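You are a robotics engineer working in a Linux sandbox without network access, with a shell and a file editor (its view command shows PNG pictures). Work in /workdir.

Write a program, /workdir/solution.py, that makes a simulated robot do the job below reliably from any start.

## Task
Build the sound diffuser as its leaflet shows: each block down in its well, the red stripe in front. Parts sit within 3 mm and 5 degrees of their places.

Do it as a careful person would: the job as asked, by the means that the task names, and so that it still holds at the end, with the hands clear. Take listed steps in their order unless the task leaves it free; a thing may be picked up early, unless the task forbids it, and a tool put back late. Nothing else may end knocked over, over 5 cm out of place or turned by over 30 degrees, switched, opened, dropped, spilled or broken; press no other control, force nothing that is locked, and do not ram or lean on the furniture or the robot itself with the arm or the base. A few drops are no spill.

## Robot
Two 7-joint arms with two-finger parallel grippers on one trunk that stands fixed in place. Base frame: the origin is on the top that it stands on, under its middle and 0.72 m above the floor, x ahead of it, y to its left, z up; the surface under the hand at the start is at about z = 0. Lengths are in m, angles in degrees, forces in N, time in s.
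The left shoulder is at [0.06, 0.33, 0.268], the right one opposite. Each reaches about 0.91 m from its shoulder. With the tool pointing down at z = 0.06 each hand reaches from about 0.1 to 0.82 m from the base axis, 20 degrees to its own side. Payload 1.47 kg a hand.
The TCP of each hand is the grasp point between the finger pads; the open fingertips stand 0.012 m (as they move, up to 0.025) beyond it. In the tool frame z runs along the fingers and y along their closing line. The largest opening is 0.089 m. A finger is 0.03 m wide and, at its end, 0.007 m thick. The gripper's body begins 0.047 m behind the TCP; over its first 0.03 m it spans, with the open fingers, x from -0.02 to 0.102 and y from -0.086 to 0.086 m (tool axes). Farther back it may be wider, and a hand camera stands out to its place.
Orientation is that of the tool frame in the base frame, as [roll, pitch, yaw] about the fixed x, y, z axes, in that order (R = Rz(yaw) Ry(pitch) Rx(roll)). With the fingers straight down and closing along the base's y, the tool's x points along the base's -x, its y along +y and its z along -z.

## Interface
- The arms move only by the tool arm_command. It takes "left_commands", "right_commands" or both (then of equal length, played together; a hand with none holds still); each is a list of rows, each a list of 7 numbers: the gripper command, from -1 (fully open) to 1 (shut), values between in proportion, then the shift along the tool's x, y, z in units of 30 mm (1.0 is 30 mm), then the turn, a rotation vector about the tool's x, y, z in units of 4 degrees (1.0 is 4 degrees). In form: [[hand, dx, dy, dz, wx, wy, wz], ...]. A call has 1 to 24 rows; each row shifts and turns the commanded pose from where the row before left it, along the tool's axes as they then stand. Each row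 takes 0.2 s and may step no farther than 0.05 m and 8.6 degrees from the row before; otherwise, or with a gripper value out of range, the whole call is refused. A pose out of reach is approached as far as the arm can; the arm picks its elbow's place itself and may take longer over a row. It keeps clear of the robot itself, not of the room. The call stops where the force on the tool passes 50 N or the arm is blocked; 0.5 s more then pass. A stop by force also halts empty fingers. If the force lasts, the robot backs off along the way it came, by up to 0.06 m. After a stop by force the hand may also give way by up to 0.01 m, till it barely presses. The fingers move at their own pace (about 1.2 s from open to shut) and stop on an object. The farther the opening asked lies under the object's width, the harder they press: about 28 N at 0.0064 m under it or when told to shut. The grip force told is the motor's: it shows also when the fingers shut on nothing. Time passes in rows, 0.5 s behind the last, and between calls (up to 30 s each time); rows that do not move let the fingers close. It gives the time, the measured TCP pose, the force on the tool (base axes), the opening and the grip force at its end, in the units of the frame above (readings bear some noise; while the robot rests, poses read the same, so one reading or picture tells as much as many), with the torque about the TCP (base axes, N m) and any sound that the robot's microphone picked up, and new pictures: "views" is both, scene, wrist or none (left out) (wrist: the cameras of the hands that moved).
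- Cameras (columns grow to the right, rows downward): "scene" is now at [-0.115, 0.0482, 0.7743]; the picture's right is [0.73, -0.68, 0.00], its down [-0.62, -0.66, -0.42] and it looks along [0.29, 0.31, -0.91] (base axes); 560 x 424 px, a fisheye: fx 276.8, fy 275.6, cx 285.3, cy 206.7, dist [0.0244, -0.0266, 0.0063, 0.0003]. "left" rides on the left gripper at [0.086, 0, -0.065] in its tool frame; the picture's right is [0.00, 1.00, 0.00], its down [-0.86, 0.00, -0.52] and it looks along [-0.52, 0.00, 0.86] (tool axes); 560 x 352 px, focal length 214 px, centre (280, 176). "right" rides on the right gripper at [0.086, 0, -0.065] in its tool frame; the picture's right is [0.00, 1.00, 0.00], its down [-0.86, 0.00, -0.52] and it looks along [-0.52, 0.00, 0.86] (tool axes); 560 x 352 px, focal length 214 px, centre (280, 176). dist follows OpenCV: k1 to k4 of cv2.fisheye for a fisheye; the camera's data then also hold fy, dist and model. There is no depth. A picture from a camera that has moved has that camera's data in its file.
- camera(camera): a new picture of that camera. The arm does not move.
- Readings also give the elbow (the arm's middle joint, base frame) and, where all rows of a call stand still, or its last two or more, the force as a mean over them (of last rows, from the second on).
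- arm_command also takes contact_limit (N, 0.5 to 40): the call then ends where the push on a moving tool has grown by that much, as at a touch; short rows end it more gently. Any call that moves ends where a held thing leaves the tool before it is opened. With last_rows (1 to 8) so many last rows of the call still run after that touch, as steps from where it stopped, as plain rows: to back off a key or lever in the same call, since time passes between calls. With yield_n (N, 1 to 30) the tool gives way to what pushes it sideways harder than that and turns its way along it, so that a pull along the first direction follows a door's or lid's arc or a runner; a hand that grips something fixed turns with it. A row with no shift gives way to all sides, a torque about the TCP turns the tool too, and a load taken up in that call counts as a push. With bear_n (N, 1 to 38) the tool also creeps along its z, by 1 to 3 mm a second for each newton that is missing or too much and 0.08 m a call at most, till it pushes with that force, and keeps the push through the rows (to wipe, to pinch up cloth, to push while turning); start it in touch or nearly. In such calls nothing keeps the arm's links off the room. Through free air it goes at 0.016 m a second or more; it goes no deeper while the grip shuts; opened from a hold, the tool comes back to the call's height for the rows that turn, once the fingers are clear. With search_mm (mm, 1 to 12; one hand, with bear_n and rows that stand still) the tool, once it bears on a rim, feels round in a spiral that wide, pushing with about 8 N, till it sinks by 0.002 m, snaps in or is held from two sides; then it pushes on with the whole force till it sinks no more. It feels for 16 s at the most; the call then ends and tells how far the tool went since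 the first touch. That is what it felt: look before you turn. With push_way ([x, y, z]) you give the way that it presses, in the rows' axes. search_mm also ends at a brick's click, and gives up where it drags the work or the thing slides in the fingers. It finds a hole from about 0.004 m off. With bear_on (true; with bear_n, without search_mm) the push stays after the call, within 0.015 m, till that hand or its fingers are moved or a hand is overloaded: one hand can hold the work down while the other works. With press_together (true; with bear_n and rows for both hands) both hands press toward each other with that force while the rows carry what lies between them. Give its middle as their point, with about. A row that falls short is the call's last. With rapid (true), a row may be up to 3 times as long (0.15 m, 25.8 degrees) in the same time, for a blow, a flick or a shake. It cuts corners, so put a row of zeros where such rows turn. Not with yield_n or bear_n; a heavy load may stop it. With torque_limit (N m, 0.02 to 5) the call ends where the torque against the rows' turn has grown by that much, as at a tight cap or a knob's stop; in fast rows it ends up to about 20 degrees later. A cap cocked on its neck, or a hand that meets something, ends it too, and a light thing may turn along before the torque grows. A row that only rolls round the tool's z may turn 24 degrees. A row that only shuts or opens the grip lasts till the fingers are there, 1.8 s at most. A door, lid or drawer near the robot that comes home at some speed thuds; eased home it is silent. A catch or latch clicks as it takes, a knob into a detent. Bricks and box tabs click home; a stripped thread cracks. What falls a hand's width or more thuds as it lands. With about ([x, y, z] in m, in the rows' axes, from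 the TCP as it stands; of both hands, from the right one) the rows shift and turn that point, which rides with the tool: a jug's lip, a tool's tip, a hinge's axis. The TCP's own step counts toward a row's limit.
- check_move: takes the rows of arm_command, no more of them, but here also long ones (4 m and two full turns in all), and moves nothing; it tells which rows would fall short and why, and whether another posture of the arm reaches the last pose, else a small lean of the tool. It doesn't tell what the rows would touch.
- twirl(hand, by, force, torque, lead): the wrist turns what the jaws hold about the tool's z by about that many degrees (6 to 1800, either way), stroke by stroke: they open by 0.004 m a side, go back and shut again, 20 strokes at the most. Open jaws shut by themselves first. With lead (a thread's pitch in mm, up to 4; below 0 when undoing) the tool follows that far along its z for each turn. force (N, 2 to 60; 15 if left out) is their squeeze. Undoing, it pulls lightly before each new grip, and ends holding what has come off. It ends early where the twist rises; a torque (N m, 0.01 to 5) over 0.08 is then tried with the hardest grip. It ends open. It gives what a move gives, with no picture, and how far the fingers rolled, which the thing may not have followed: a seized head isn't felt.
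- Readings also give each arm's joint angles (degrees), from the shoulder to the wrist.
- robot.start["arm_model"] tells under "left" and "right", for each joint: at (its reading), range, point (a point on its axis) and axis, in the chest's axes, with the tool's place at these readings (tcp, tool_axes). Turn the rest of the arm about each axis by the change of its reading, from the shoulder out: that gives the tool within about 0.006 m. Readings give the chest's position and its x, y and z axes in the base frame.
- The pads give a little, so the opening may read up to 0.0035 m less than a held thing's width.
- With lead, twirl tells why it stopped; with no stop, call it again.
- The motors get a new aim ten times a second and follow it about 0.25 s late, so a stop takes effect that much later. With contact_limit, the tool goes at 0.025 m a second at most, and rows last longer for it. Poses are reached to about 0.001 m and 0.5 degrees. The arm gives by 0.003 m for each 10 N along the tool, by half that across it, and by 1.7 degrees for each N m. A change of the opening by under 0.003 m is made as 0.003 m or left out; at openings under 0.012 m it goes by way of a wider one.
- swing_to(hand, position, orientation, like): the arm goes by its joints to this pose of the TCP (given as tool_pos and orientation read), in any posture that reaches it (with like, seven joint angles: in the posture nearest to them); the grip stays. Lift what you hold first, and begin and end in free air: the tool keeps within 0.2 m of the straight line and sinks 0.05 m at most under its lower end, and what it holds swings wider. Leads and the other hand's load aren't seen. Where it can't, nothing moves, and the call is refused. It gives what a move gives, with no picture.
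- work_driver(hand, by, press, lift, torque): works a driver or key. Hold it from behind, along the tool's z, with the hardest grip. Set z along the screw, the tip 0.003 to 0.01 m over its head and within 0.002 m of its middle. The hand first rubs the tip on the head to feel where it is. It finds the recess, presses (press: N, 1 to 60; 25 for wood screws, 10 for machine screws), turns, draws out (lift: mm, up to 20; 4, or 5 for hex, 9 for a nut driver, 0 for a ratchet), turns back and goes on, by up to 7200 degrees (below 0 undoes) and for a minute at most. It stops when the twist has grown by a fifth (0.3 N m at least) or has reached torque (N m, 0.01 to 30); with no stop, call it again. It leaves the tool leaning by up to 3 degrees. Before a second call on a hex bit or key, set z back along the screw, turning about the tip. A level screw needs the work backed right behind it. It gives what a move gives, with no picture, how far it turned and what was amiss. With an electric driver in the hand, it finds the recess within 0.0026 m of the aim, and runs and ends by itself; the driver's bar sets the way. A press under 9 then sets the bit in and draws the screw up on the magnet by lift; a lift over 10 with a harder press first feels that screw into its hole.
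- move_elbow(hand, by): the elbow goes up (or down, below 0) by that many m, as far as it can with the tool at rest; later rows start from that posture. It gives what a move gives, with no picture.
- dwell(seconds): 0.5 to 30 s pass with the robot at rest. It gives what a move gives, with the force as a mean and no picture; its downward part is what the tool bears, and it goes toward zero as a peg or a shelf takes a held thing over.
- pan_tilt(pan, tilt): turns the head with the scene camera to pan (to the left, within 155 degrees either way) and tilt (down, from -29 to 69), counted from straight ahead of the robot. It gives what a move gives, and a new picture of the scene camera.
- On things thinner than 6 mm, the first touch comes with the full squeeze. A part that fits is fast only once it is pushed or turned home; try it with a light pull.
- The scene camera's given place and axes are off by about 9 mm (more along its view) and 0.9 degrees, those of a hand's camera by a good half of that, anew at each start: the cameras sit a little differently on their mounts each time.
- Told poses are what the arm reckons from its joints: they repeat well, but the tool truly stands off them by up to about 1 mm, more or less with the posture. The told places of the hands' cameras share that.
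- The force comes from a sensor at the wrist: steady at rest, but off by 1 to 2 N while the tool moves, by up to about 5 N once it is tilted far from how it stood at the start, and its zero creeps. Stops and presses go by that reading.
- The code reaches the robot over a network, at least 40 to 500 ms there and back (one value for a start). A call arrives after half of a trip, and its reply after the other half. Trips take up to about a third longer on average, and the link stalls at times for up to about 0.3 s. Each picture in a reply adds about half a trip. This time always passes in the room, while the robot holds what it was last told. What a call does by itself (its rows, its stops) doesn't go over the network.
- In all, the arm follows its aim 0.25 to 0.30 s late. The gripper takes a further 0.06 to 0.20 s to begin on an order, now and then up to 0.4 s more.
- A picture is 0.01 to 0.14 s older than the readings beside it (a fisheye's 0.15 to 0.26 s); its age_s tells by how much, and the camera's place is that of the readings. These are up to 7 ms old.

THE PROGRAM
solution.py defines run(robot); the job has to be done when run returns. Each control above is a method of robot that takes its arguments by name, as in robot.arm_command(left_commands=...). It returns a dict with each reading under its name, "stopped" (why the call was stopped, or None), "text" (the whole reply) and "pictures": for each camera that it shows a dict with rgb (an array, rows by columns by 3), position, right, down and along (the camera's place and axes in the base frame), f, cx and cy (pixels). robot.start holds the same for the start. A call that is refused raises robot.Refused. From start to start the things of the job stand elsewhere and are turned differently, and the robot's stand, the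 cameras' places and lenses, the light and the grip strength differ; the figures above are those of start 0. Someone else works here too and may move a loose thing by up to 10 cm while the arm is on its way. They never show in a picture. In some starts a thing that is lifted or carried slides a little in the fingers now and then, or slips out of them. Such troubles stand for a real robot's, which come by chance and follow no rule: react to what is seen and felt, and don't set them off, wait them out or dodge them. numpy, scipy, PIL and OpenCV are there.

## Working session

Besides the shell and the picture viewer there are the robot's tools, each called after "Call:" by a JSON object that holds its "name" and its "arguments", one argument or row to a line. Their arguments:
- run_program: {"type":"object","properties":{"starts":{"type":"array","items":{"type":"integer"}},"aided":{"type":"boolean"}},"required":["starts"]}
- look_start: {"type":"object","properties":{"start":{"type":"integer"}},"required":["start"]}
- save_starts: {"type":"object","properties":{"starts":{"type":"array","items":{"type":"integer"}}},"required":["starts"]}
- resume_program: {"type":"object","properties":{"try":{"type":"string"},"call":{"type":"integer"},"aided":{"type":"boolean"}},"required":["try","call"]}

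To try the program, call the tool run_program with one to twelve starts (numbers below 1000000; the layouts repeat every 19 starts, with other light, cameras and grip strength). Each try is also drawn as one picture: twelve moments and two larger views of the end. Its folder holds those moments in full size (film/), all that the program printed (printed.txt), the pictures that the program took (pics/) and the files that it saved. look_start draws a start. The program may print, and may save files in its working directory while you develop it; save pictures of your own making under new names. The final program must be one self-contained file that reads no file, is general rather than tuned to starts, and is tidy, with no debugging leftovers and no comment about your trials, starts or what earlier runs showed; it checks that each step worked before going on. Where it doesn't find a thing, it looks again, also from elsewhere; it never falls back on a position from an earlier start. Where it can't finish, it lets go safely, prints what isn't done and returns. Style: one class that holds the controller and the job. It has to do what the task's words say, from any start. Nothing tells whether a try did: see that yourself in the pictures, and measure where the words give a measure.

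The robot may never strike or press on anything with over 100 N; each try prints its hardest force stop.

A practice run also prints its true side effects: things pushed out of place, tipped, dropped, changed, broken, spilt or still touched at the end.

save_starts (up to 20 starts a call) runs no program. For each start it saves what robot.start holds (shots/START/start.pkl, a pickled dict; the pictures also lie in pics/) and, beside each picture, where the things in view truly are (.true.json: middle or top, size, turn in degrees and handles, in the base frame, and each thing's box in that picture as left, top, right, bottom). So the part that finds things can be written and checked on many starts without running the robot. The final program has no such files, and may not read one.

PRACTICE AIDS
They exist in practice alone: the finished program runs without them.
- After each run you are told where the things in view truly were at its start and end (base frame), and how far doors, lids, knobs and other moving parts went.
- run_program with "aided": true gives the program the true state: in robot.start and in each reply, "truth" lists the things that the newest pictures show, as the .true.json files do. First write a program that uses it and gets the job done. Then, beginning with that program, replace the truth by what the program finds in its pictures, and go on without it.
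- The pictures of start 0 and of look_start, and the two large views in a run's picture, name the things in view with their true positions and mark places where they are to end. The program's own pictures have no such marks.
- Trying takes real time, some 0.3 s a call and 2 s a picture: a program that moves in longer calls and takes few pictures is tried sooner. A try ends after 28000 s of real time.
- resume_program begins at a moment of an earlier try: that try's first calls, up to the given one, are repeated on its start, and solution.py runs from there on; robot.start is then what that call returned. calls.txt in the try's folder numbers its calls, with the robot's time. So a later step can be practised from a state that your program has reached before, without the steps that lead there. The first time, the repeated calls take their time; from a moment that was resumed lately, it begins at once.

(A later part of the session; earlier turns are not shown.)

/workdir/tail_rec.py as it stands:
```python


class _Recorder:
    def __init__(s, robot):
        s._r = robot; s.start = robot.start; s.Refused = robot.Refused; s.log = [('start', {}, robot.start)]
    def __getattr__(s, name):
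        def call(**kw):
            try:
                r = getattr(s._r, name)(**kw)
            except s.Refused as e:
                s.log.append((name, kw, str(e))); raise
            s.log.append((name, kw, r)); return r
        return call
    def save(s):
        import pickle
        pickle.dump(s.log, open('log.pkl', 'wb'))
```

```bash
cd /workdir; cat src/p6_plan.py
```

```text
    # ------------------------------------------------------------------ choosing grasps and places

    def loose_blocks(self):
        return [block for block in self.blocks if block.well is None]

    def open_wells(self, colour):
        filled = {block.well for block in self.blocks}
        return [well for well in WELLS if self.plan[well] == colour and well not in filled]

    def seat(self, well):
        """The pose of the block that belongs in this well."""
        return self.board @ make_pose([*well_middle(well), FLOOR + HEIGHTS[self.plan[well]] / 2])

    def way_out(self, tool, held):
        """Tool poses straight up from tool, square to the closing line, till the block is above the skyline."""
        way = unit(UP - tool[2, 1] * tool[:3, 1])
        length = self.rise(tool, hand_shape(WIDTH) + ([held] if held else []), 0.02) / way[2]
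        return [shifted(tool, along * way) for along in np.linspace(0, length, int(length / 0.025) + 2)]

    def free_gap(self, tool, held, opening, others):
        """The hand's least gap on its way to and from a block that it holds at tool; below 0 it is barred."""
        way, obstacles = self.way_out(tool, held), others + self.fixtures()
        gap = self.clearance(way[:1], hand_shape(WIDTH), obstacles)
        if gap > SLIM_GAP:
            block = make_box(tool @ held.pose, held.half)
            gap = min(gap, self.clearance(way, hand_shape(opening), obstacles + [block]))
        if gap > SLIM_GAP and self.clearance(way[1:], [held], others + self.leaflet_boxes()) < -0.003:
            return -1.0
        return gap

    def grasps(self, block):
        """The free ways to take a block by one of its ends, best first."""
        others, options = [other for other in self.blocks if other is not block], []
        for flip, quarter in itertools.product((0, np.pi), range(4)):
            turn = make_pose(rotvec=[flip, 0, 0]) @ make_pose(rotvec=quarter * np.pi / 2 * UP)
            for tilt, depth in itertools.product(np.radians(TILTS), GRIP_DEPTHS[block.colour]):
                hold = hold_pose(block, depth, tilt)
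                tool = block.pose @ turn @ hold
                if lean_of(tool) > MAX_LEAN or abs(tool[2, 1]) > 0.6 or abs(self.to_polar(tool)[3]) > MAX_ROLL:
                    continue
                held = make_block(block.colour, inv(hold), -block.top if flip else block.top)
                gap, opening = max((self.free_gap(tool, held, opening, others), opening) for opening in OPENINGS)
                missed = sum(difference(tool, bad)[0] < 0.02 and difference(tool, bad)[1] < 0.3 for bad in self.misses)
                cost = 1.5 * max(lean_of(tool), abs(tilt)) - 15 * depth - 50 * gap + missed + self.roll_cost(tool)
                if gap > LEAST_GAP:
                    options.append(Record(block=block, hold=turn @ hold, held=held, opening=opening, cost=cost))
        return sorted(options, key=lambda grasp: grasp.cost)

    def roll_cost(self, tool):
        return 0.1 * max(0.0, abs(self.to_polar(tool)[3]) - 1.8)

    def reachable(self, tool, held):
        way = self.way_out(tool, held)
        return self.arm_can([way[-1], way[len(way) // 2], tool])

    def place_in_well(self, held, others, wells=None):
        """The best way to bring the held block into one of its wells: the well and the tool's pose; or None."""
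        options, least = [], SLIM_GAP if held is self.held else LEAST_GAP
        for well, quarter in itertools.product(wells or self.open_wells(held.colour), range(4)):
            tool = self.seat(well) @ make_pose(rotvec=quarter * np.pi / 2 * UP) @ inv(held.pose)
            if lean_of(tool) < INSERTION_LEAN and held.top >= 0:
                gap = self.free_gap(tool, held, OPENINGS[-1], others)
                turn = abs(self.to_polar(tool)[3] - self.to_polar(self.tool_pose())[3])
                facing = unit(tool[:3, 0] * [1, 1, 0]) @ (self.board - tool)[:3, 3]     # the camera's side shows most
                cost = 0.1 * turn - 50 * gap - 4 * facing + self.roll_cost(tool) + self.jams.count(well)
                options += [(cost, well, tool)] if gap > least else []
        options.sort(key=lambda option: option[0])
        return next(((well, tool) for _, well, tool in options if self.reachable(tool, held)), None)

    def place_on_table(self, held, others, lying=False, away_from=()):
        """The tool's pose for setting the held block down where it is easy to take again; or None."""
        obstacles = others + self.fixtures()[1:]
        room = np.minimum(point_gaps(self.spots + 0.02 * UP, obstacles).min(axis=1), 0.085)
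        cost = norm(self.spots - self.board[:3, 3], axis=1) - 10 * room
        for point in away_from:
            room *= norm(self.spots[:, :2] - point[:2], axis=1) > 0.13
        tips = [make_pose(rotvec=[0, tip, 0]) for tip in ((-np.pi / 2, np.pi / 2) if lying else (0,))]
        tip = min(tips, key=lambda tip: lean_of(tip @ inv(held.pose)))
        if lean_of(tip @ inv(held.pose)) > MAX_LEAN or (held.top < 0 and not lying):
            return None
        least = LEAST_GAP if held is self.held else 0.006
        by_top = hold_pose(held, GRIP_DEPTHS[held.colour][-1], RIGHTING_TILT if lying else 0.0)
        holds = [make_pose(rotvec=[np.pi * (held.top < 0), 0, 0]) @ make_pose(rotvec=turn * UP) @ by_top
                 for turn in (0, np.pi)]
        again = make_block(held.colour, inv(min(holds, key=lambda hold: lean_of(tip @ hold))))
        for index in [index for index in np.argsort(cost) if room[index] > 0.045][:25]:
            middle = self.spots[index] + UP * (WIDTH / 2 if lying else held.half[2])
            poses = [make_pose(middle, yaw * UP) @ tip for yaw in np.radians(np.arange(0, 360, 30))]
            for pose in sorted(poses, key=lambda pose: abs(abs(self.to_polar(pose @ inv(held.pose))[3]) - 1.2)):
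                ways = [(pose @ inv(hold.pose), hold) for hold in (held, again)]
                if (all(self.free_gap(tool, hold, OPENINGS[0], others) > least for tool, hold in ways)
                        and all(self.reachable(tool, hold) for tool, hold in ways)):
                    return ways[0][0]
        return None

    def first_grasp(self, blocks, place):
        """The best grasp of one of these blocks that the arm reaches and for which place(held, others) holds."""
        for block in blocks:
            others, tried = [other for other in self.blocks if other is not block], []
            for grasp in self.grasps(block):
                if any(np.allclose(grasp.held.pose, held.pose) and grasp.held.top == held.top for held in tried):
                    continue
                if self.reachable(block.pose @ grasp.hold, grasp.held):
                    if place(grasp.held, others) is not None:
                        return grasp
                    tried.append(grasp.held)
        return None

    def choose_grasp(self, colour):
        """The next grasp toward seating this colour, and the places to keep away from if it only makes room."""
        def distance(block, points):
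            return min(norm(block.pose[:2, 3] - point[:2]) for point in points)

        loose = sorted(self.loose_blocks(), key=lambda block: distance(block, [self.shoulder()]))
        own = [block for block in loose if block.colour == colour]
        if not own:
            return None, []
        places = [block.pose[:3, 3] for block in own] + [self.seat(well)[:3, 3] for well in self.open_wells(colour)]
        cramped = [block for block in own if distance(block, [self.shoulder()]) < 0.2]
        awkward = [block for block in loose if block.colour == colour or not is_on_table(block)]
        fallen = [block for block in awkward if abs(block.pose[2, 2]) < 0.9]
        near = sorted((block for block in loose if block.colour != colour and distance(block, places) < 0.14),
                      key=lambda block: distance(block, places[:len(own)]))
        choices = [(cramped, "well", 9), (cramped, "standing", 3),         # easier while the wells are empty
                   (own, "well", 9), (fallen, "standing", 9), (awkward, "standing", 3), (fallen, "lying", 1),
                   (near, "standing", 2), (awkward, "lying", 3), (near, "lying", 2), (near, "standing", 4)]
        for blocks, goal, most_moves in choices:
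            away_from = places if blocks is near else []
            on_table = functools.partial(self.place_on_table, lying=goal == "lying", away_from=away_from)
            grasp = self.first_grasp([block for block in blocks if block.moves < most_moves],
                                     self.place_in_well if goal == "well" else on_table)
            if grasp:
                return grasp, away_from
        return None, []
```

```bash
cd /workdir; cat src/p7_job.py src/p8_dev.py; cat mk.sh mkfinal.sh
```

```text
    # ------------------------------------------------------------------ looking round

    def vantage(self, point, heading, height=SURVEY_HEIGHT):
        """A pose over a point, or as near to that as is easy to reach."""
        radius, azimuth, *_ = self.to_polar(make_pose([*point[:2], 0]) @ DOWNWARD)
        return self.from_polar([np.clip(radius, 0.26, 0.6), azimuth, height, np.radians(heading), 0, 0])

    def park(self):
        """Take the hand up and to its own side, out of the other one's way."""
        heading = np.clip(self.to_polar(self.tool_pose())[3], -2.4, 2.4)
        self.travel(self.from_polar([0.33, np.sign(self.shoulder()[1]) * 0.6, SURVEY_HEIGHT + 0.05, heading, 0, 0]))

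    def look_for_board(self):
        """Sightings of the board: from where the hands stand, then from further places."""
        yield max((self.spot_board([self.new_view(hand)]) for hand in HANDS), key=lambda sighting: sighting[0])
        for self.hand in HANDS:
            self.park()
        for self.hand in HANDS:
            for azimuth, heading in itertools.product((0.0, -0.7, 0.7), (-1.6, 1.6)):
                pose = self.from_polar([0.42, azimuth, SURVEY_HEIGHT + 0.04, heading, 0, 0])
                yield self.spot_board([self.travel(pose, picture=True)])
            self.park()

    def find_board(self):
        """Find the board, choose the arm that is nearer to it and park the other one."""
        self.board = next((pose for score, pose in self.look_for_board() if score > BOARD_SCORE), None)
        if self.board is None:
            raise Trouble("the board is nowhere to be seen")
        working, self.hand = sorted(HANDS, key=lambda hand: norm(self.shoulder(hand) - self.board[:3, 3]))
        self.park()
        self.hand = working
        here = self.tool_pose()
        self.move([shifted(here, UP * max(0.0, SURVEY_HEIGHT - here[2, 3]))])
        polar = self.to_polar(self.tool_pose())
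        if abs(polar[3]) > 2.4:             # the last joint tells which way round the hand is turned
            polar[3] = -2.4 * np.sign(self.joint_angles()[6] * self.arms[self.hand]["axis"][0][2])
        with contextlib.suppress(self.robot.Refused):
            self.swing(self.from_polar(polar))

    def look_round(self):
        """Views all round from above the board, and from above the places on both sides of it."""
        middle = self.board[:3, 3]
        sideways = unit(np.cross(UP, middle - self.shoulder()))
        side = 1 if self.to_polar(self.tool_pose())[3] > 0 else -1
        stations = [(middle, 135), (middle + side * 0.25 * sideways, 70), (middle, 45),
                    (middle, -45), (middle - side * 0.25 * sideways, -70), (middle, -135)]
        return [self.travel(self.vantage(point, side * heading), picture=True) for point, heading in stations]

    def look_until(self, views, found, count):
        """Add views from ever other places round the board till found() holds; returns whether it does."""
        for _ in range(count):
            if found():
                return True
            self.stations += 1
            bearing, spread, heading = (self.stations * np.array([0.382, 0.755, 0.570])) % 1
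            point = apply(self.board @ make_pose(rotvec=2 * np.pi * bearing * UP), [0.1 + 0.22 * spread, 0, 0])
            with contextlib.suppress(Trouble):
                views.append(self.travel(self.vantage(point, 300 * heading - 150), picture=True))
        return found()

    def locate_board(self, views):
        """Find the board where it was, near there or anywhere; at first that also tells where the camera sits."""
        before = self.board
        for guess, reaches in ((before, (4, 3, 2)), (before, (12, 8, 5, 3, 2)), (None, (12, 8, 5, 3, 2))):
            self.fit_board(self.spot_board(views)[1] if guess is None else guess, views, reaches)
            if self.plan is None:
                self.mount = np.eye(4)
                self.calibrate(views)
            if self.board_shows(views):
                return True
        self.move_board(before)
        return False

    def study_leaflet(self, views):
        """Read the plan; then, knowing where the leaflet stands, calibrate from close above the board too."""
        if not self.look_until(views, lambda: self.spot_leaflet(views), 24):
            raise Trouble("the leaflet's plan cannot be read")
        side = np.sign(self.to_polar(self.tool_pose())[3])
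        for heading in (90 * side, -90 * side):
            with contextlib.suppress(Trouble):
                views.append(self.travel(self.vantage(self.board[:3, 3], heading, 0.16), picture=True))
        self.calibrate(views)
        self.leaflet = self.fit(self.leaflet, lambda pose, reach: [self.plan_edges(view, pose, reach) for view in views],
                                ON_TABLE, (3, 2))

    def mark_spots(self):
        """Places for setting blocks down: within easy reach, and among the job's things, so surely on the table."""
        corners = apply(self.board, np.column_stack([SQUARE * BOARD_HALF, np.zeros(4)]))
        outline = cv2.convexHull(np.float32([*corners, *(block.pose[:3, 3] for block in self.blocks)])[:, :2].copy())
        grid = np.mgrid[-0.5:0.5:0.02, -0.5:0.5:0.02, 0:1].reshape(3, -1).T + self.board[:3, 3]
        self.spots = np.array([spot for spot in grid if cv2.pointPolygonTest(outline, tuple(spot[:2]), True) > -0.01
                               and 0.24 < norm((spot - self.shoulder())[:2]) < 0.63])

    def survey(self):
        """Look at the whole job anew: the board, the blocks in it and the loose ones."""
        def all_found():
            self.spot_blocks(views)
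            return all(self.count(colour) == 4 for colour in NAMES)

        views = self.look_round()
        if not self.look_until(views, lambda: self.locate_board(views), 6):
            raise Trouble("the board is not plain to see")
        if self.plan is None:
            self.study_leaflet(views)
        else:
            self.spot_leaflet(views)
        for view in views:
            self.class_pixels(view)
        for block in self.loose_blocks():
            if not self.confirm(block, views):
                self.lose(block, block.pose)
        self.spot_blocks(views)
        for block in self.blocks:
            if block.well is not None and self.looks_gone(block, views):
                self.lose(block, block.pose)
        self.look_until(views, all_found, 8)
        for block in self.blocks:
            self.judge_seat(block, views)
        if self.spots is None:
            self.mark_spots()
        self.surveyed = True
        self.note("survey " + " ".join(f"{NAMES[k.colour][0]}{k.pose[:3,3].round(3)}{np.degrees(np.arccos(min(1, abs(k.pose[2,2])))):.0f}" for k in self.loose_blocks() if not is_on_table(k) or abs(k.pose[2,2]) < .9) + f" views {len(views)} count {len(self.blocks)}")  # DEV

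    def confirm(self, block, views):
        """Check a loose block against views and correct its pose; one that is hidden is taken to be there."""
        freedom = ON_TABLE if is_on_table(block) else ANY_WAY
        pose, share, count = self.fit_block(block, block.pose, views, freedom, (6, 4, 3, 2))
        if count <= 12:
            return not self.looks_gone(block, views)
        block.pose = pose if share > 0.6 else block.pose
        return share > 0.6

    def judge_seat(self, block, views):
        """Tell by its height whether a block in a well of its colour is down; if it was felt to be, allow more."""
        limit = SEATED_WITHIN * (1 if block.well is None else 2)
        for well in self.open_wells(block.colour) if block.well is None else [block.well]:
            seat = self.seat(well)
            if norm((block.pose - seat)[:3, 3]) < 0.007 and abs(block.pose[2, 2]) > np.cos(np.radians(10)):
                pose, share, count = self.fit_block(block, seat, views, UP_AND_DOWN, (5, 3, 2))
                self.note(f"seated {NAMES[block.colour]} {well} dz {1000*(pose[2,3]-seat[2,3]):.1f} share {share:.2f} n {count}")  # DEV
                if share > 0.6 and count > 30:
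                    block.pose, block.well = (seat, well) if pose[2, 3] < seat[2, 3] + limit else (pose, None)

    def check_scene(self, view):
        """Call for a new survey if a block in this view has left its place."""
        if any(self.looks_gone(block, [view]) for block in self.blocks):
            self.surveyed = False
            self.note("SCENE " + str([(NAMES[block.colour], block.well, block.pose[:2, 3].round(2)) for block in self.blocks if self.looks_gone(block, [view])]))  # DEV

    # ------------------------------------------------------------------ taking and placing a block

    def feel_down(self, poses):
        """Go slowly through these poses; returns whether something was touched on the way."""
        return bool(self.send(self.rows_through(poses, 0.02), contact_limit=TOUCH))

    def holds_block(self):
        return abs(self.reading[self.hand + "_opening"] - WIDTH) < 0.004

    def take(self, grasp):
        """Look at the block from above, grip it and lift it; leave off if the look calls for a new plan."""
        block = grasp.block
        self.grip = 1 - 2 * grasp.opening / FULL_OPENING
        planned = block.pose @ grasp.hold
        self.misses.append(planned)
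        view = self.travel(self.way_out(planned, None)[-1], picture=True)
        self.misses.pop()
        if not self.confirm(block, [view]):
            raise Trouble(f"the {NAMES[block.colour]} block is not where it was")
        self.check_scene(view)
        tool = block.pose @ grasp.hold
        self.note(f"take {NAMES[block.colour]} at {block.pose[:3,3].round(4)} moved {1000*difference(planned, tool)[0]:.1f} lean {np.degrees(lean_of(tool)):.0f} heading {np.degrees(self.to_polar(tool)[3]):.0f} open {grasp.opening} cost {grasp.cost:.2f}")  # DEV
        if not self.surveyed or difference(planned, tool)[0] > 0.004 or difference(planned, tool)[1] > 0.12:
            return
        way = [self.way_out(tool, None)[-1], tool]
        self.misses.append(tool)
        if not self.in_reach(way):
            self.note("not in reach")  # DEV
            return
        if self.feel_down(way) or difference(self.tool_pose(), tool)[0] > 0.003:
            raise Trouble("the hand did not get down to the block")
        self.set_opening(0.0)
        if not self.holds_block():
            self.set_opening(grasp.opening)
            raise Trouble("the fingers did not close on the block")
        self.misses.pop()
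        self.forget(block)
        self.held, block.top, block.well = block, grasp.held.top, None
        block.pose = inv(self.tool_pose()) @ tool @ grasp.held.pose
        self.move(self.way_out(self.tool_pose(), self.held)[-1:])

    def measure_held(self, view, least=-0.003, most=MAX_SLIDE):
        """Measure how the block sits in the fingers, which it may have slid down; returns whether that is plain."""
        if not self.holds_block():
            raise Trouble("the block has left the fingers")
        expected, axes, fits = view.tool @ self.held.pose, view.tool[:3, :3], []
        pads, down = apply(view.tool, 0.01 * UP), unit(view.tool[2, 1] * axes[:, 1] - UP)
        for tip in (0.0, 0.08, -0.08, 0.16, -0.16, 0.28, -0.28):
            for slide in np.arange(least, most, 0.003):
                guess = make_pose(pads, tip * axes[:, 1]) @ shifted(expected, slide * down - pads)
                pose, share, _ = self.fit_block(self.held, guess, [view], IN_HAND, (5, 3, 2), axes)
                fits.append((share - 0.1 * (tip != 0) - 0.3 * abs(tip) - 4 * abs(slide), pose))
            share, pose = max(fits, key=lambda fit: fit[0])
            if share > 0.7:
                break
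        step = inv(expected) @ pose  # DEV
        self.note(f"held {(step[:3,3]*1000).round(1)} {np.degrees(rotvec_of(step)).round(1)} share {share:.2f} fits {len(fits)}")  # DEV
        self.debug = share  # DEV
        distance, angle = difference(expected, pose)
        if share > 0.5 and (distance > 0.0018 or angle > 0.03):
            self.held.pose = inv(view.tool) @ pose
        return share > 0.5

    def height_over_seat(self, well):
        return (self.tool_pose() @ self.held.pose)[2, 3] - self.seat(well)[2, 3]

    def push_down(self, well):
        """Push the held block down, giving way to the well's walls; if it stays on the rim, feel round for them."""
        way = (-UP @ self.tool_pose()[:3, :3]).tolist()
        for attempt in range(5):
            on_rim = attempt == 2 and self.height_over_seat(well) > 0.6 * (RIM - FLOOR)
            manner = {"search_mm": 3} if on_rim else {"yield_n": 2}
            self.send(self.still_rows(10), bear_n=PUSH + attempt, push_way=way, **manner)
            self.note(f"push {well} {attempt} {on_rim} high {1000*self.height_over_seat(well):.1f} off {(((self.tool_pose() @ self.held.pose) - self.seat(well))[:2,3]*1000).round(1)} F {self.reading[self.hand+'_contact_force']} {(self.reading['stopped'] or '')[30:70]}")  # DEV
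            bears = self.reading[self.hand + "_contact_force"][2] > PUSH / 2
            if not self.holds_block() or (bears and self.height_over_seat(well) < SEATED_WITHIN):
                return

    def insert(self, well, tool):
        """Carry the held block over its well, look, push it down and let go once it is seen to be down."""
        name = NAMES[self.held.colour]
        board = self.board  # DEV
        view = self.travel(self.way_out(tool, self.held)[-1], picture=True)
        if not self.measure_held(view):
            raise Trouble(f"it is not plain how the {name} block sits in the fingers")
        if not self.locate_board([view]):
            self.note(f"board {np.round(self.debug, 2)}")  # DEV
            raise Trouble("the board is not where it was")
        self.note(f"board {((self.board - board)[:2,3]*1000).round(1)} {np.round(self.debug, 2)}")  # DEV
        self.check_scene(view)
        place = self.place_in_well(self.held, self.blocks, [well])
        if place is None or difference(place[1], tool)[0] > 0.03 or difference(place[1], tool)[1] > 0.3:
            return
        tool = place[1]
        if not self.feel_down([self.way_out(tool, self.held)[-1], shifted(tool, UP * (RIM - FLOOR + 0.008))]):
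            self.feel_down([shifted(tool, UP * (RIM - FLOOR + 0.002))])
        if self.height_over_seat(well) < RIM - FLOOR + 0.01:
            self.push_down(well)
        self.send(self.still_rows(1), picture=True)
        slide = min(self.height_over_seat(well), MAX_SLIDE)         # if it is down after all
        self.measure_held(self.new_view(), slide - (RIM - FLOOR), slide + 0.002)
        if abs(self.height_over_seat(well)) > SEATED_WITHIN:
            self.jams.append(well)
            raise Trouble(f"the {name} block did not go down into its well")
        block = self.let_go(OPENINGS[-1])
        block.well, block.pose = well, self.seat(well)
        self.troubles = 0
        self.surveyed &= self.colour_due() is not None

    def let_go(self, opening):
        block, self.held = self.held, None
        block.pose, block.hitches = self.tool_pose() @ block.pose, 0
        self.blocks.append(block)
        self.set_opening(opening)
        return block

    def set_down(self, tool):
        """Stand or lay the held block on the table, unless a look shows that the place is taken."""
        pose = tool @ self.held.pose
        view = self.travel(self.way_out(tool, self.held)[-1], picture=True)
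        self.measure_held(view)
        self.check_scene(view)
        self.locate_board([view])
        tool = pose @ inv(self.held.pose)
        classes = self.classes_in(make_box(make_pose([*pose[:2, 3], 0.007]), [0.03, 0.03, 0.007]), [view])
        if np.sum(classes >= WHITE) > 0.4 * len(classes) and len(self.keep_away) < 12:
            self.keep_away = self.keep_away + [pose[:3, 3]]
            self.note("spot taken")  # DEV
            return
        if self.free_gap(tool, self.held, OPENINGS[0], self.blocks) < SLIM_GAP:
            return
        self.feel_down([self.way_out(tool, self.held)[-1], shifted(tool, -0.001 * UP)])
        self.note(f"set down at {pose[:3,3].round(3)} high {1000*(self.tool_pose()[2, 3] - tool[2, 3]):.1f} lean {np.degrees(lean_of(tool)):.0f}")  # DEV
        if self.tool_pose()[2, 3] > tool[2, 3] + 0.03 and self.held.hitches < 4:
            self.keep_away = self.keep_away + [pose[:3, 3]]
            raise Trouble("the block touched something on its way down")
        self.surveyed &= self.holds_block() and self.tool_pose()[2, 3] < tool[2, 3] + 0.004
        block = self.let_go(OPENINGS[0])
        block.pose, block.moves = pose, block.moves + 1
        block.top *= block.moves < 2

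    # ------------------------------------------------------------------ the job

    def colour_due(self):
        """The lowest colour that has an empty well and has not been given up."""
        return next((colour for colour in NAMES if self.open_wells(colour) and self.dead_ends.count(colour) < 3), None)

    def pick(self):
        colour = self.colour_due()
        grasp, self.keep_away = self.choose_grasp(colour)
        if grasp is None:
            self.dead_ends.append(colour)
            for block in self.blocks:
                block.top = 0
            raise Trouble(f"no {NAMES[colour]} block can be taken")
        self.take(grasp)

    def place(self):
        """Put the held block into its well if its turn has come and it sits well in the hand; else on the table."""
        due = self.held.colour == self.colour_due() and self.held.hitches < 2
        place = self.place_in_well(self.held, self.blocks) if due else None
        if place is None:
            self.put_aside()
        else:
            self.insert(*place)

    def put_aside(self):
        for lying, away_from in itertools.product((False, True), (self.keep_away, [])):
            tool = self.place_on_table(self.held, self.blocks, lying, away_from)
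            if tool is not None:
                return self.set_down(tool)
        return self.lower_here()

    def lower_here(self):
        """Lower the held block where it is till it touches something, and let go."""
        here = self.tool_pose()
        self.feel_down([shifted(here, -UP * height_span(make_box(here @ self.held.pose, self.held.half))[0])])
        self.let_go(OPENINGS[0])
        self.surveyed = False

    def back_off(self):
        """Note whether the block is still held, and go straight up."""
        if self.held is not None and not self.holds_block():
            back = (self.set_out - self.tool_pose())[:3, 3]
            self.lose(self.held, shifted(self.tool_pose() @ self.held.pose, unit(back) * min(norm(back), OVERRUN)))
            self.held = None
            self.set_opening(OPENINGS[0])
        with contextlib.suppress(Trouble):
            self.move(self.way_out(self.tool_pose(), self.held)[-1:])

    def work(self):
        """Seat the blocks, looking round at the start, after each trouble and at the end."""
        for _ in range(MAX_STEPS):
            try:
                if self.held is not None:
                    self.place()
                elif not self.surveyed:
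                    self.survey()
                elif self.colour_due() is not None:
                    self.pick()
                else:
                    return
            except (Trouble, self.robot.Refused) as trouble:
                print(f"Trying again: {trouble}.")
                self.note(f"TROUBLE {trouble}")  # DEV
                self.surveyed, self.troubles = False, self.troubles + 1
                self.back_off()
                if self.held is not None:
                    self.held.hitches, self.held.top = self.held.hitches + 1, 0
                if self.troubles > MAX_TROUBLES:
                    return

    def build(self):
        try:
            self.find_board()
            self.work()
            for get_rid in (self.put_aside, self.lower_here):
                if self.held is not None:
                    with contextlib.suppress(Trouble):
                        get_rid()
                    self.back_off()
        except (Trouble, self.robot.Refused) as trouble:
            print(f"Stopped: {trouble}.")
        missing = {NAMES[colour]: len(self.open_wells(colour)) if self.plan else 4 for colour in NAMES}
        if any(missing.values()):
            print("Not done: " + ", ".join(f"{count} {name}" for name, count in missing.items() if count)
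                  + " blocks are not in their wells.")
        elif not self.surveyed:
            print("Not done: all 16 blocks were put in, but the last check of them failed.")
        else:
            print("Done: all 16 blocks are down in their wells.")

    def note(self, text):
        self.notes.append(f"[{self.reading['time_s']:.0f}] {text}")
cd /workdir; python3 -c "import devview" && cat main.py tail_rec.py tail_dev.py > solution.py
cd /workdir; (cat src/p[1-7]*.py | grep -v '# DEV$'; printf '\n\ndef run(robot):\n    DiffuserBuilder(robot).build()\n') > final.py; python3 -m py_compile final.py; awk 'length>120{print FILENAME":"FNR": "length}' final.py; python3 -m pyflakes final.py 2>&1 | head
```

Call:
{"name": "run_program", "arguments": {
  "starts": [4,7,8,10,11],
  "aided": true
}}

```text
start 4: the program ran to its end; ended at 658 s after 339 calls; force stops 0; side effects: none; picture: runs/018_start4/film.png
truly, at the start (base frame, m): diffuser board middle [0.458, 0.38, 0.019], turned 90.0 degrees; white diffuser block middle [0.677, 0.284, 0.015], turned 78.0 degrees; white diffuser block middle [0.642, 0.597, 0.015], turned 103.0 degrees; white diffuser block middle [0.586, 0.173, 0.015], turned 98.0 degrees; white diffuser block middle [0.506, 0.671, 0.015], turned 84.0 degrees; yellow diffuser block middle [0.504, 0.182, 0.026], turned -148.0 degrees; yellow diffuser block middle [0.684, 0.417, 0.026], turned -173.0 degrees; yellow diffuser block middle [0.403, 0.229, 0.026], turned 76.0 degrees; yellow diffuser block middle [0.517, 0.542, 0.026], turned 112.0 degrees; brown diffuser block middle [0.489, 0.107, 0.037], turned 112.0 degrees; brown diffuser block middle [0.43, 0.538, 0.037], turned 94.0 degrees; brown diffuser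 block middle [0.628, 0.045, 0.037], turned 71.0 degrees; brown diffuser block middle [0.5, 0.605, 0.037], turned 90.0 degrees; teal diffuser block middle [0.397, 0.139, 0.048], turned -55.0 degrees; teal diffuser block middle [0.475, 0.031, 0.048], turned 84.0 degrees; teal diffuser block middle [0.439, 0.637, 0.048], turned 93.0 degrees
truly, at the end (base frame, m): diffuser board middle [0.458, 0.38, 0.019], turned 90.0 degrees; white diffuser block middle [0.536, 0.446, 0.041], turned 90.0 degrees; white diffuser block middle [0.448, 0.358, 0.041], turned 90.0 degrees; white diffuser block middle [0.404, 0.402, 0.041], turned 90.0 degrees; white diffuser block middle [0.492, 0.314, 0.041], turned 90.0 degrees; yellow diffuser block middle [0.536, 0.358, 0.052], turned -90.0 degrees; yellow diffuser block middle [0.492, 0.402, 0.052], turned 90.0 degrees; yellow diffuser block middle [0.404, 0.314, 0.052], turned 90.0 degrees; yellow diffuser block middle [0.448, 0.446, 0.052], turned 90.0 degrees; brown diffuser block middle [0.448, 0.314, 0.063], turned 179.0 degrees; brown diffuser block middle [0.404, 0.446, 0.063], turned 0.0 degrees; brown diffuser block middle [0.492, 0.358, 0.063], turned 180.0 degrees; brown diffuser block middle [0.536, 0.402, 0.063], turned 0.0 degrees; teal diffuser block middle [0.536, 0.314, 0.074], turned 0.0 degrees; teal diffuser block middle [0.448, 0.402, 0.074], turned 90.0 degrees; teal diffuser block middle [0.492, 0.446, 0.074], turned 0.0 degrees
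Trying again: the fingers did not close on the block.
Done: all 16 blocks are down in their wells.
cpu 31

start 7: the program ran to its end; ended at 791 s after 371 calls; force stops 0; side effects: none; picture: runs/018_start7/film.png
truly, at the start (base frame, m): diffuser board middle [0.342, -0.362, 0.019], turned -89.0 degrees; white diffuser block middle [0.189, -0.281, 0.015], turned -71.0 degrees; white diffuser block middle [0.139, -0.486, 0.015], turned -94.0 degrees; white diffuser block middle [0.219, -0.197, 0.015], turned -100.0 degrees; white diffuser block middle [0.215, -0.638, 0.015], turned -175.0 degrees; yellow diffuser block middle [0.352, -0.223, 0.026], turned -96.0 degrees; yellow diffuser block middle [0.224, -0.511, 0.026], turned -118.0 degrees; yellow diffuser block middle [0.416, -0.222, 0.026], turned -86.0 degrees; yellow diffuser block middle [0.334, -0.531, 0.026], turned -113.0 degrees; brown diffuser block middle [0.341, -0.167, 0.037], turned -7.0 degrees; brown diffuser block middle [0.424, -0.528, 0.037], turned -57.0 degrees; brown diffuser block middle [0.207, -0.108, 0.037], turned -119.0 degrees; brown diffuser block middle [0.346, -0.636, 0.037], turned -89.0 degrees; teal diffuser block middle [0.48, -0.161, 0.048], turned -106.0 degrees; teal diffuser block middle [0.335, -0.091, 0.048], turned -147.0 degrees; teal diffuser block middle [0.427, -0.632, 0.048], turned -81.0 degrees
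truly, at the end (base frame, m): diffuser board middle [0.342, -0.362, 0.019], turned -89.0 degrees; white diffuser block middle [0.352, -0.34, 0.041], turned -90.0 degrees; white diffuser block middle [0.265, -0.428, 0.041], turned 91.0 degrees; white diffuser block middle [0.307, -0.296, 0.041], turned -89.0 degrees; white diffuser block middle [0.396, -0.383, 0.041], turned 1.0 degrees; yellow diffuser block middle [0.353, -0.427, 0.052], turned 1.0 degrees; yellow diffuser block middle [0.395, -0.295, 0.052], turned -89.0 degrees; yellow diffuser block middle [0.265, -0.341, 0.052], turned 1.0 degrees; yellow diffuser block middle [0.309, -0.384, 0.052], turned -89.0 degrees; brown diffuser block middle [0.397, -0.427, 0.063], turned -89.0 degrees; brown diffuser block middle [0.265, -0.384, 0.063], turned -90.0 degrees; brown diffuser block middle [0.351, -0.295, 0.063], turned 91.0 degrees; brown diffuser block middle [0.308, -0.34, 0.063], turned -89.0 degrees; teal diffuser block middle [0.309, -0.428, 0.074], turned -89.0 degrees; teal diffuser block middle [0.264, -0.296, 0.074], turned -179.0 degrees; teal diffuser block middle [0.352, -0.384, 0.074], turned 1.0 degrees
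Done: all 16 blocks are down in their wells.
cpu 34

start 8: the program ran to its end; ended at 798 s after 414 calls; force stops 0; side effects: none; picture: runs/018_start8/film.png
truly, at the start (base frame, m): diffuser board middle [0.483, 0.362, 0.019], turned 91.0 degrees; white diffuser block middle [0.662, 0.245, 0.015], turned 85.0 degrees; white diffuser block middle [0.631, 0.605, 0.015], turned 124.0 degrees; white diffuser block middle [0.614, 0.175, 0.015], turned 85.0 degrees; white diffuser block middle [0.605, 0.69, 0.015], turned 49.0 degrees; yellow diffuser block middle [0.508, 0.208, 0.026], turned 77.0 degrees; yellow diffuser block middle [0.697, 0.437, 0.026], turned 70.0 degrees; yellow diffuser block middle [0.428, 0.224, 0.026], turned 92.0 degrees; yellow diffuser block middle [0.493, 0.542, 0.026], turned 34.0 degrees; brown diffuser block middle [0.516, 0.123, 0.037], turned -4.0 degrees; brown diffuser block middle [0.403, 0.504, 0.037], turned 107.0 degrees; brown diffuser block middle [0.598, 0.028, 0.037], turned 147.0 degrees; brown diffuser block middle [0.399, 0.616, 0.037], turned 94.0 degrees; teal diffuser block middle [0.4, 0.164, 0.048], turned 79.0 degrees; teal diffuser block middle [0.501, 0.046, 0.048], turned 117.0 degrees; teal diffuser block middle [0.325, 0.623, 0.048], turned 81.0 degrees
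truly, at the end (base frame, m): diffuser board middle [0.483, 0.362, 0.019], turned 91.0 degrees; white diffuser block middle [0.428, 0.383, 0.041], turned 1.0 degrees; white diffuser block middle [0.56, 0.429, 0.041], turned 91.0 degrees; white diffuser block middle [0.517, 0.296, 0.041], turned 90.0 degrees; white diffuser block middle [0.473, 0.34, 0.041], turned 91.0 degrees; yellow diffuser block middle [0.561, 0.341, 0.052], turned 91.0 degrees; yellow diffuser block middle [0.517, 0.384, 0.052], turned 0.0 degrees; yellow diffuser block middle [0.43, 0.295, 0.052], turned 90.0 degrees; yellow diffuser block middle [0.472, 0.428, 0.052], turned -89.0 degrees; brown diffuser block middle [0.517, 0.341, 0.063], turned -89.0 degrees; brown diffuser block middle [0.428, 0.428, 0.063], turned 1.0 degrees; brown diffuser block middle [0.561, 0.385, 0.063], turned 91.0 degrees; brown diffuser block middle [0.473, 0.296, 0.063], turned 90.0 degrees; teal diffuser block middle [0.473, 0.384, 0.074], turned -89.0 degrees; teal diffuser block middle [0.562, 0.296, 0.074], turned -179.0 degrees; teal diffuser block middle [0.516, 0.429, 0.074], turned 1.0 degrees
Trying again: stopped in row 5 (left hand): the held thing left the tool; the commanded pose is now the measured one.
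Trying again: stopped in row 3 (left hand): the held thing left the tool; the commanded pose is now the measured one.
Trying again: stopped in row 3 (left hand): the held thing left the tool; the commanded pose is now the measured one.
Done: all 16 blocks are down in their wells.
cpu 41

start 10: the program ran to its end; ended at 1184 s after 547 calls; force stops 0; side effects: none; picture: runs/018_start10/film.png
truly, at the start (base frame, m): diffuser board middle [0.506, 0.365, 0.019], turned -92.0 degrees; white diffuser block middle [0.671, 0.327, 0.015], turned 130.0 degrees; white diffuser block middle [0.641, 0.585, 0.015], turned 73.0 degrees; white diffuser block middle [0.593, 0.203, 0.015], turned 61.0 degrees; white diffuser block middle [0.687, 0.655, 0.015], turned -89.0 degrees; yellow diffuser block middle [0.505, 0.225, 0.026], turned 90.0 degrees; yellow diffuser block middle [0.557, 0.547, 0.026], turned 13.0 degrees; yellow diffuser block middle [0.42, 0.22, 0.026], turned 95.0 degrees; yellow diffuser block middle [0.482, 0.545, 0.026], turned -84.0 degrees; brown diffuser block middle [0.51, 0.138, 0.037], turned 99.0 degrees; brown diffuser block middle [0.409, 0.512, 0.037], turned 87.0 degrees; brown diffuser block middle [0.616, 0.077, 0.037], turned 73.0 degrees; brown diffuser block middle [0.515, 0.652, 0.037], turned 78.0 degrees; teal diffuser block middle [0.438, 0.145, 0.048], turned 83.0 degrees; teal diffuser block middle [0.491, 0.071, 0.048], turned 103.0 degrees; teal diffuser block middle [0.348, 0.641, 0.048], turned 117.0 degrees
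truly, at the end (base frame, m): diffuser board middle [0.506, 0.365, 0.019], turned -92.0 degrees; white diffuser block middle [0.559, 0.341, 0.041], turned 179.0 degrees; white diffuser block middle [0.473, 0.432, 0.041], turned -92.0 degrees; white diffuser block middle [0.425, 0.301, 0.041], turned 88.0 degrees; white diffuser block middle [0.516, 0.387, 0.041], turned -91.0 degrees; yellow diffuser block middle [0.562, 0.43, 0.052], turned 88.0 degrees; yellow diffuser block middle [0.513, 0.299, 0.052], turned 88.0 degrees; yellow diffuser block middle [0.369, 0.24, 0.031], turned 64.0 degrees; yellow diffuser block middle [0.429, 0.39, 0.052], turned -92.0 degrees; brown diffuser block middle [0.473, 0.389, 0.063], turned 88.0 degrees; brown diffuser block middle [0.427, 0.346, 0.063], turned 88.0 degrees; brown diffuser block middle [0.558, 0.298, 0.063], turned -2.0 degrees; brown diffuser block middle [0.517, 0.431, 0.063], turned 89.0 degrees; teal diffuser block middle [0.56, 0.385, 0.074], turned 88.0 degrees; teal diffuser block middle [0.515, 0.343, 0.074], turned 179.0 degrees; teal diffuser block middle [0.469, 0.3, 0.074], turned 88.0 degrees
Trying again: stopped in row 3 (left hand): the held thing left the tool; the commanded pose is now the measured one.
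Trying again: the yellow block is not where it was.
Trying again: the yellow block is not where it was.
Trying again: the yellow block is not where it was.
Trying again: the yellow block is not where it was.
Trying again: the yellow block is not where it was.
Trying again: stopped in row 3 (left hand): the held thing left the tool; the commanded pose is now the measured one.
Trying again: no yellow block can be taken.
Trying again: no yellow block can be taken.
Trying again: no yellow block can be taken.
Trying again: the fingers did not close on the block.
Not done: 1 yellow blocks are not in their wells.
cpu 54

start 11: the program ran to its end; ended at 615 s after 301 calls; force stops 0; side effects: none; picture: runs/018_start11/film.png
truly, at the start (base frame, m): diffuser board middle [0.475, 0.362, 0.019], turned 90.0 degrees; white diffuser block middle [0.513, 0.177, 0.015], turned -67.0 degrees; white diffuser block middle [0.716, 0.563, 0.015], turned 121.0 degrees; white diffuser block middle [0.602, 0.165, 0.015], turned 0.0 degrees; white diffuser block middle [0.638, 0.717, 0.015], turned 110.0 degrees; yellow diffuser block middle [0.636, 0.286, 0.026], turned 171.0 degrees; yellow diffuser block middle [0.707, 0.414, 0.026], turned 97.0 degrees; yellow diffuser block middle [0.4, 0.219, 0.026], turned 84.0 degrees; yellow diffuser block middle [0.576, 0.515, 0.026], turned 91.0 degrees; brown diffuser block middle [0.499, 0.109, 0.037], turned 70.0 degrees; brown diffuser block middle [0.39, 0.522, 0.037], turned -50.0 degrees; brown diffuser block middle [0.669, 0.119, 0.037], turned 94.0 degrees; brown diffuser block middle [0.51, 0.609, 0.037], turned 69.0 degrees; teal diffuser block middle [0.4, 0.143, 0.048], turned -21.0 degrees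; teal diffuser block middle [0.491, 0.007, 0.048], turned 98.0 degrees; teal diffuser block middle [0.429, 0.651, 0.048], turned 93.0 degrees
truly, at the end (base frame, m): diffuser board middle [0.475, 0.362, 0.019], turned 90.0 degrees; white diffuser block middle [0.421, 0.384, 0.041], turned 0.0 degrees; white diffuser block middle [0.465, 0.34, 0.041], turned 90.0 degrees; white diffuser block middle [0.509, 0.296, 0.041], turned 90.0 degrees; white diffuser block middle [0.554, 0.428, 0.041], turned 0.0 degrees; yellow diffuser block middle [0.465, 0.428, 0.052], turned 90.0 degrees; yellow diffuser block middle [0.51, 0.384, 0.052], turned 90.0 degrees; yellow diffuser block middle [0.421, 0.296, 0.052], turned 91.0 degrees; yellow diffuser block middle [0.554, 0.34, 0.052], turned 90.0 degrees; brown diffuser block middle [0.466, 0.296, 0.063], turned 0.0 degrees; brown diffuser block middle [0.421, 0.428, 0.063], turned 180.0 degrees; brown diffuser block middle [0.509, 0.34, 0.063], turned -179.0 degrees; brown diffuser block middle [0.553, 0.384, 0.063], turned 1.0 degrees; teal diffuser block middle [0.553, 0.296, 0.074], turned 1.0 degrees; teal diffuser block middle [0.465, 0.384, 0.074], turned 90.0 degrees; teal diffuser block middle [0.51, 0.428, 0.074], turned 0.0 degrees
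Done: all 16 blocks are down in their wells.
cpu 29
```

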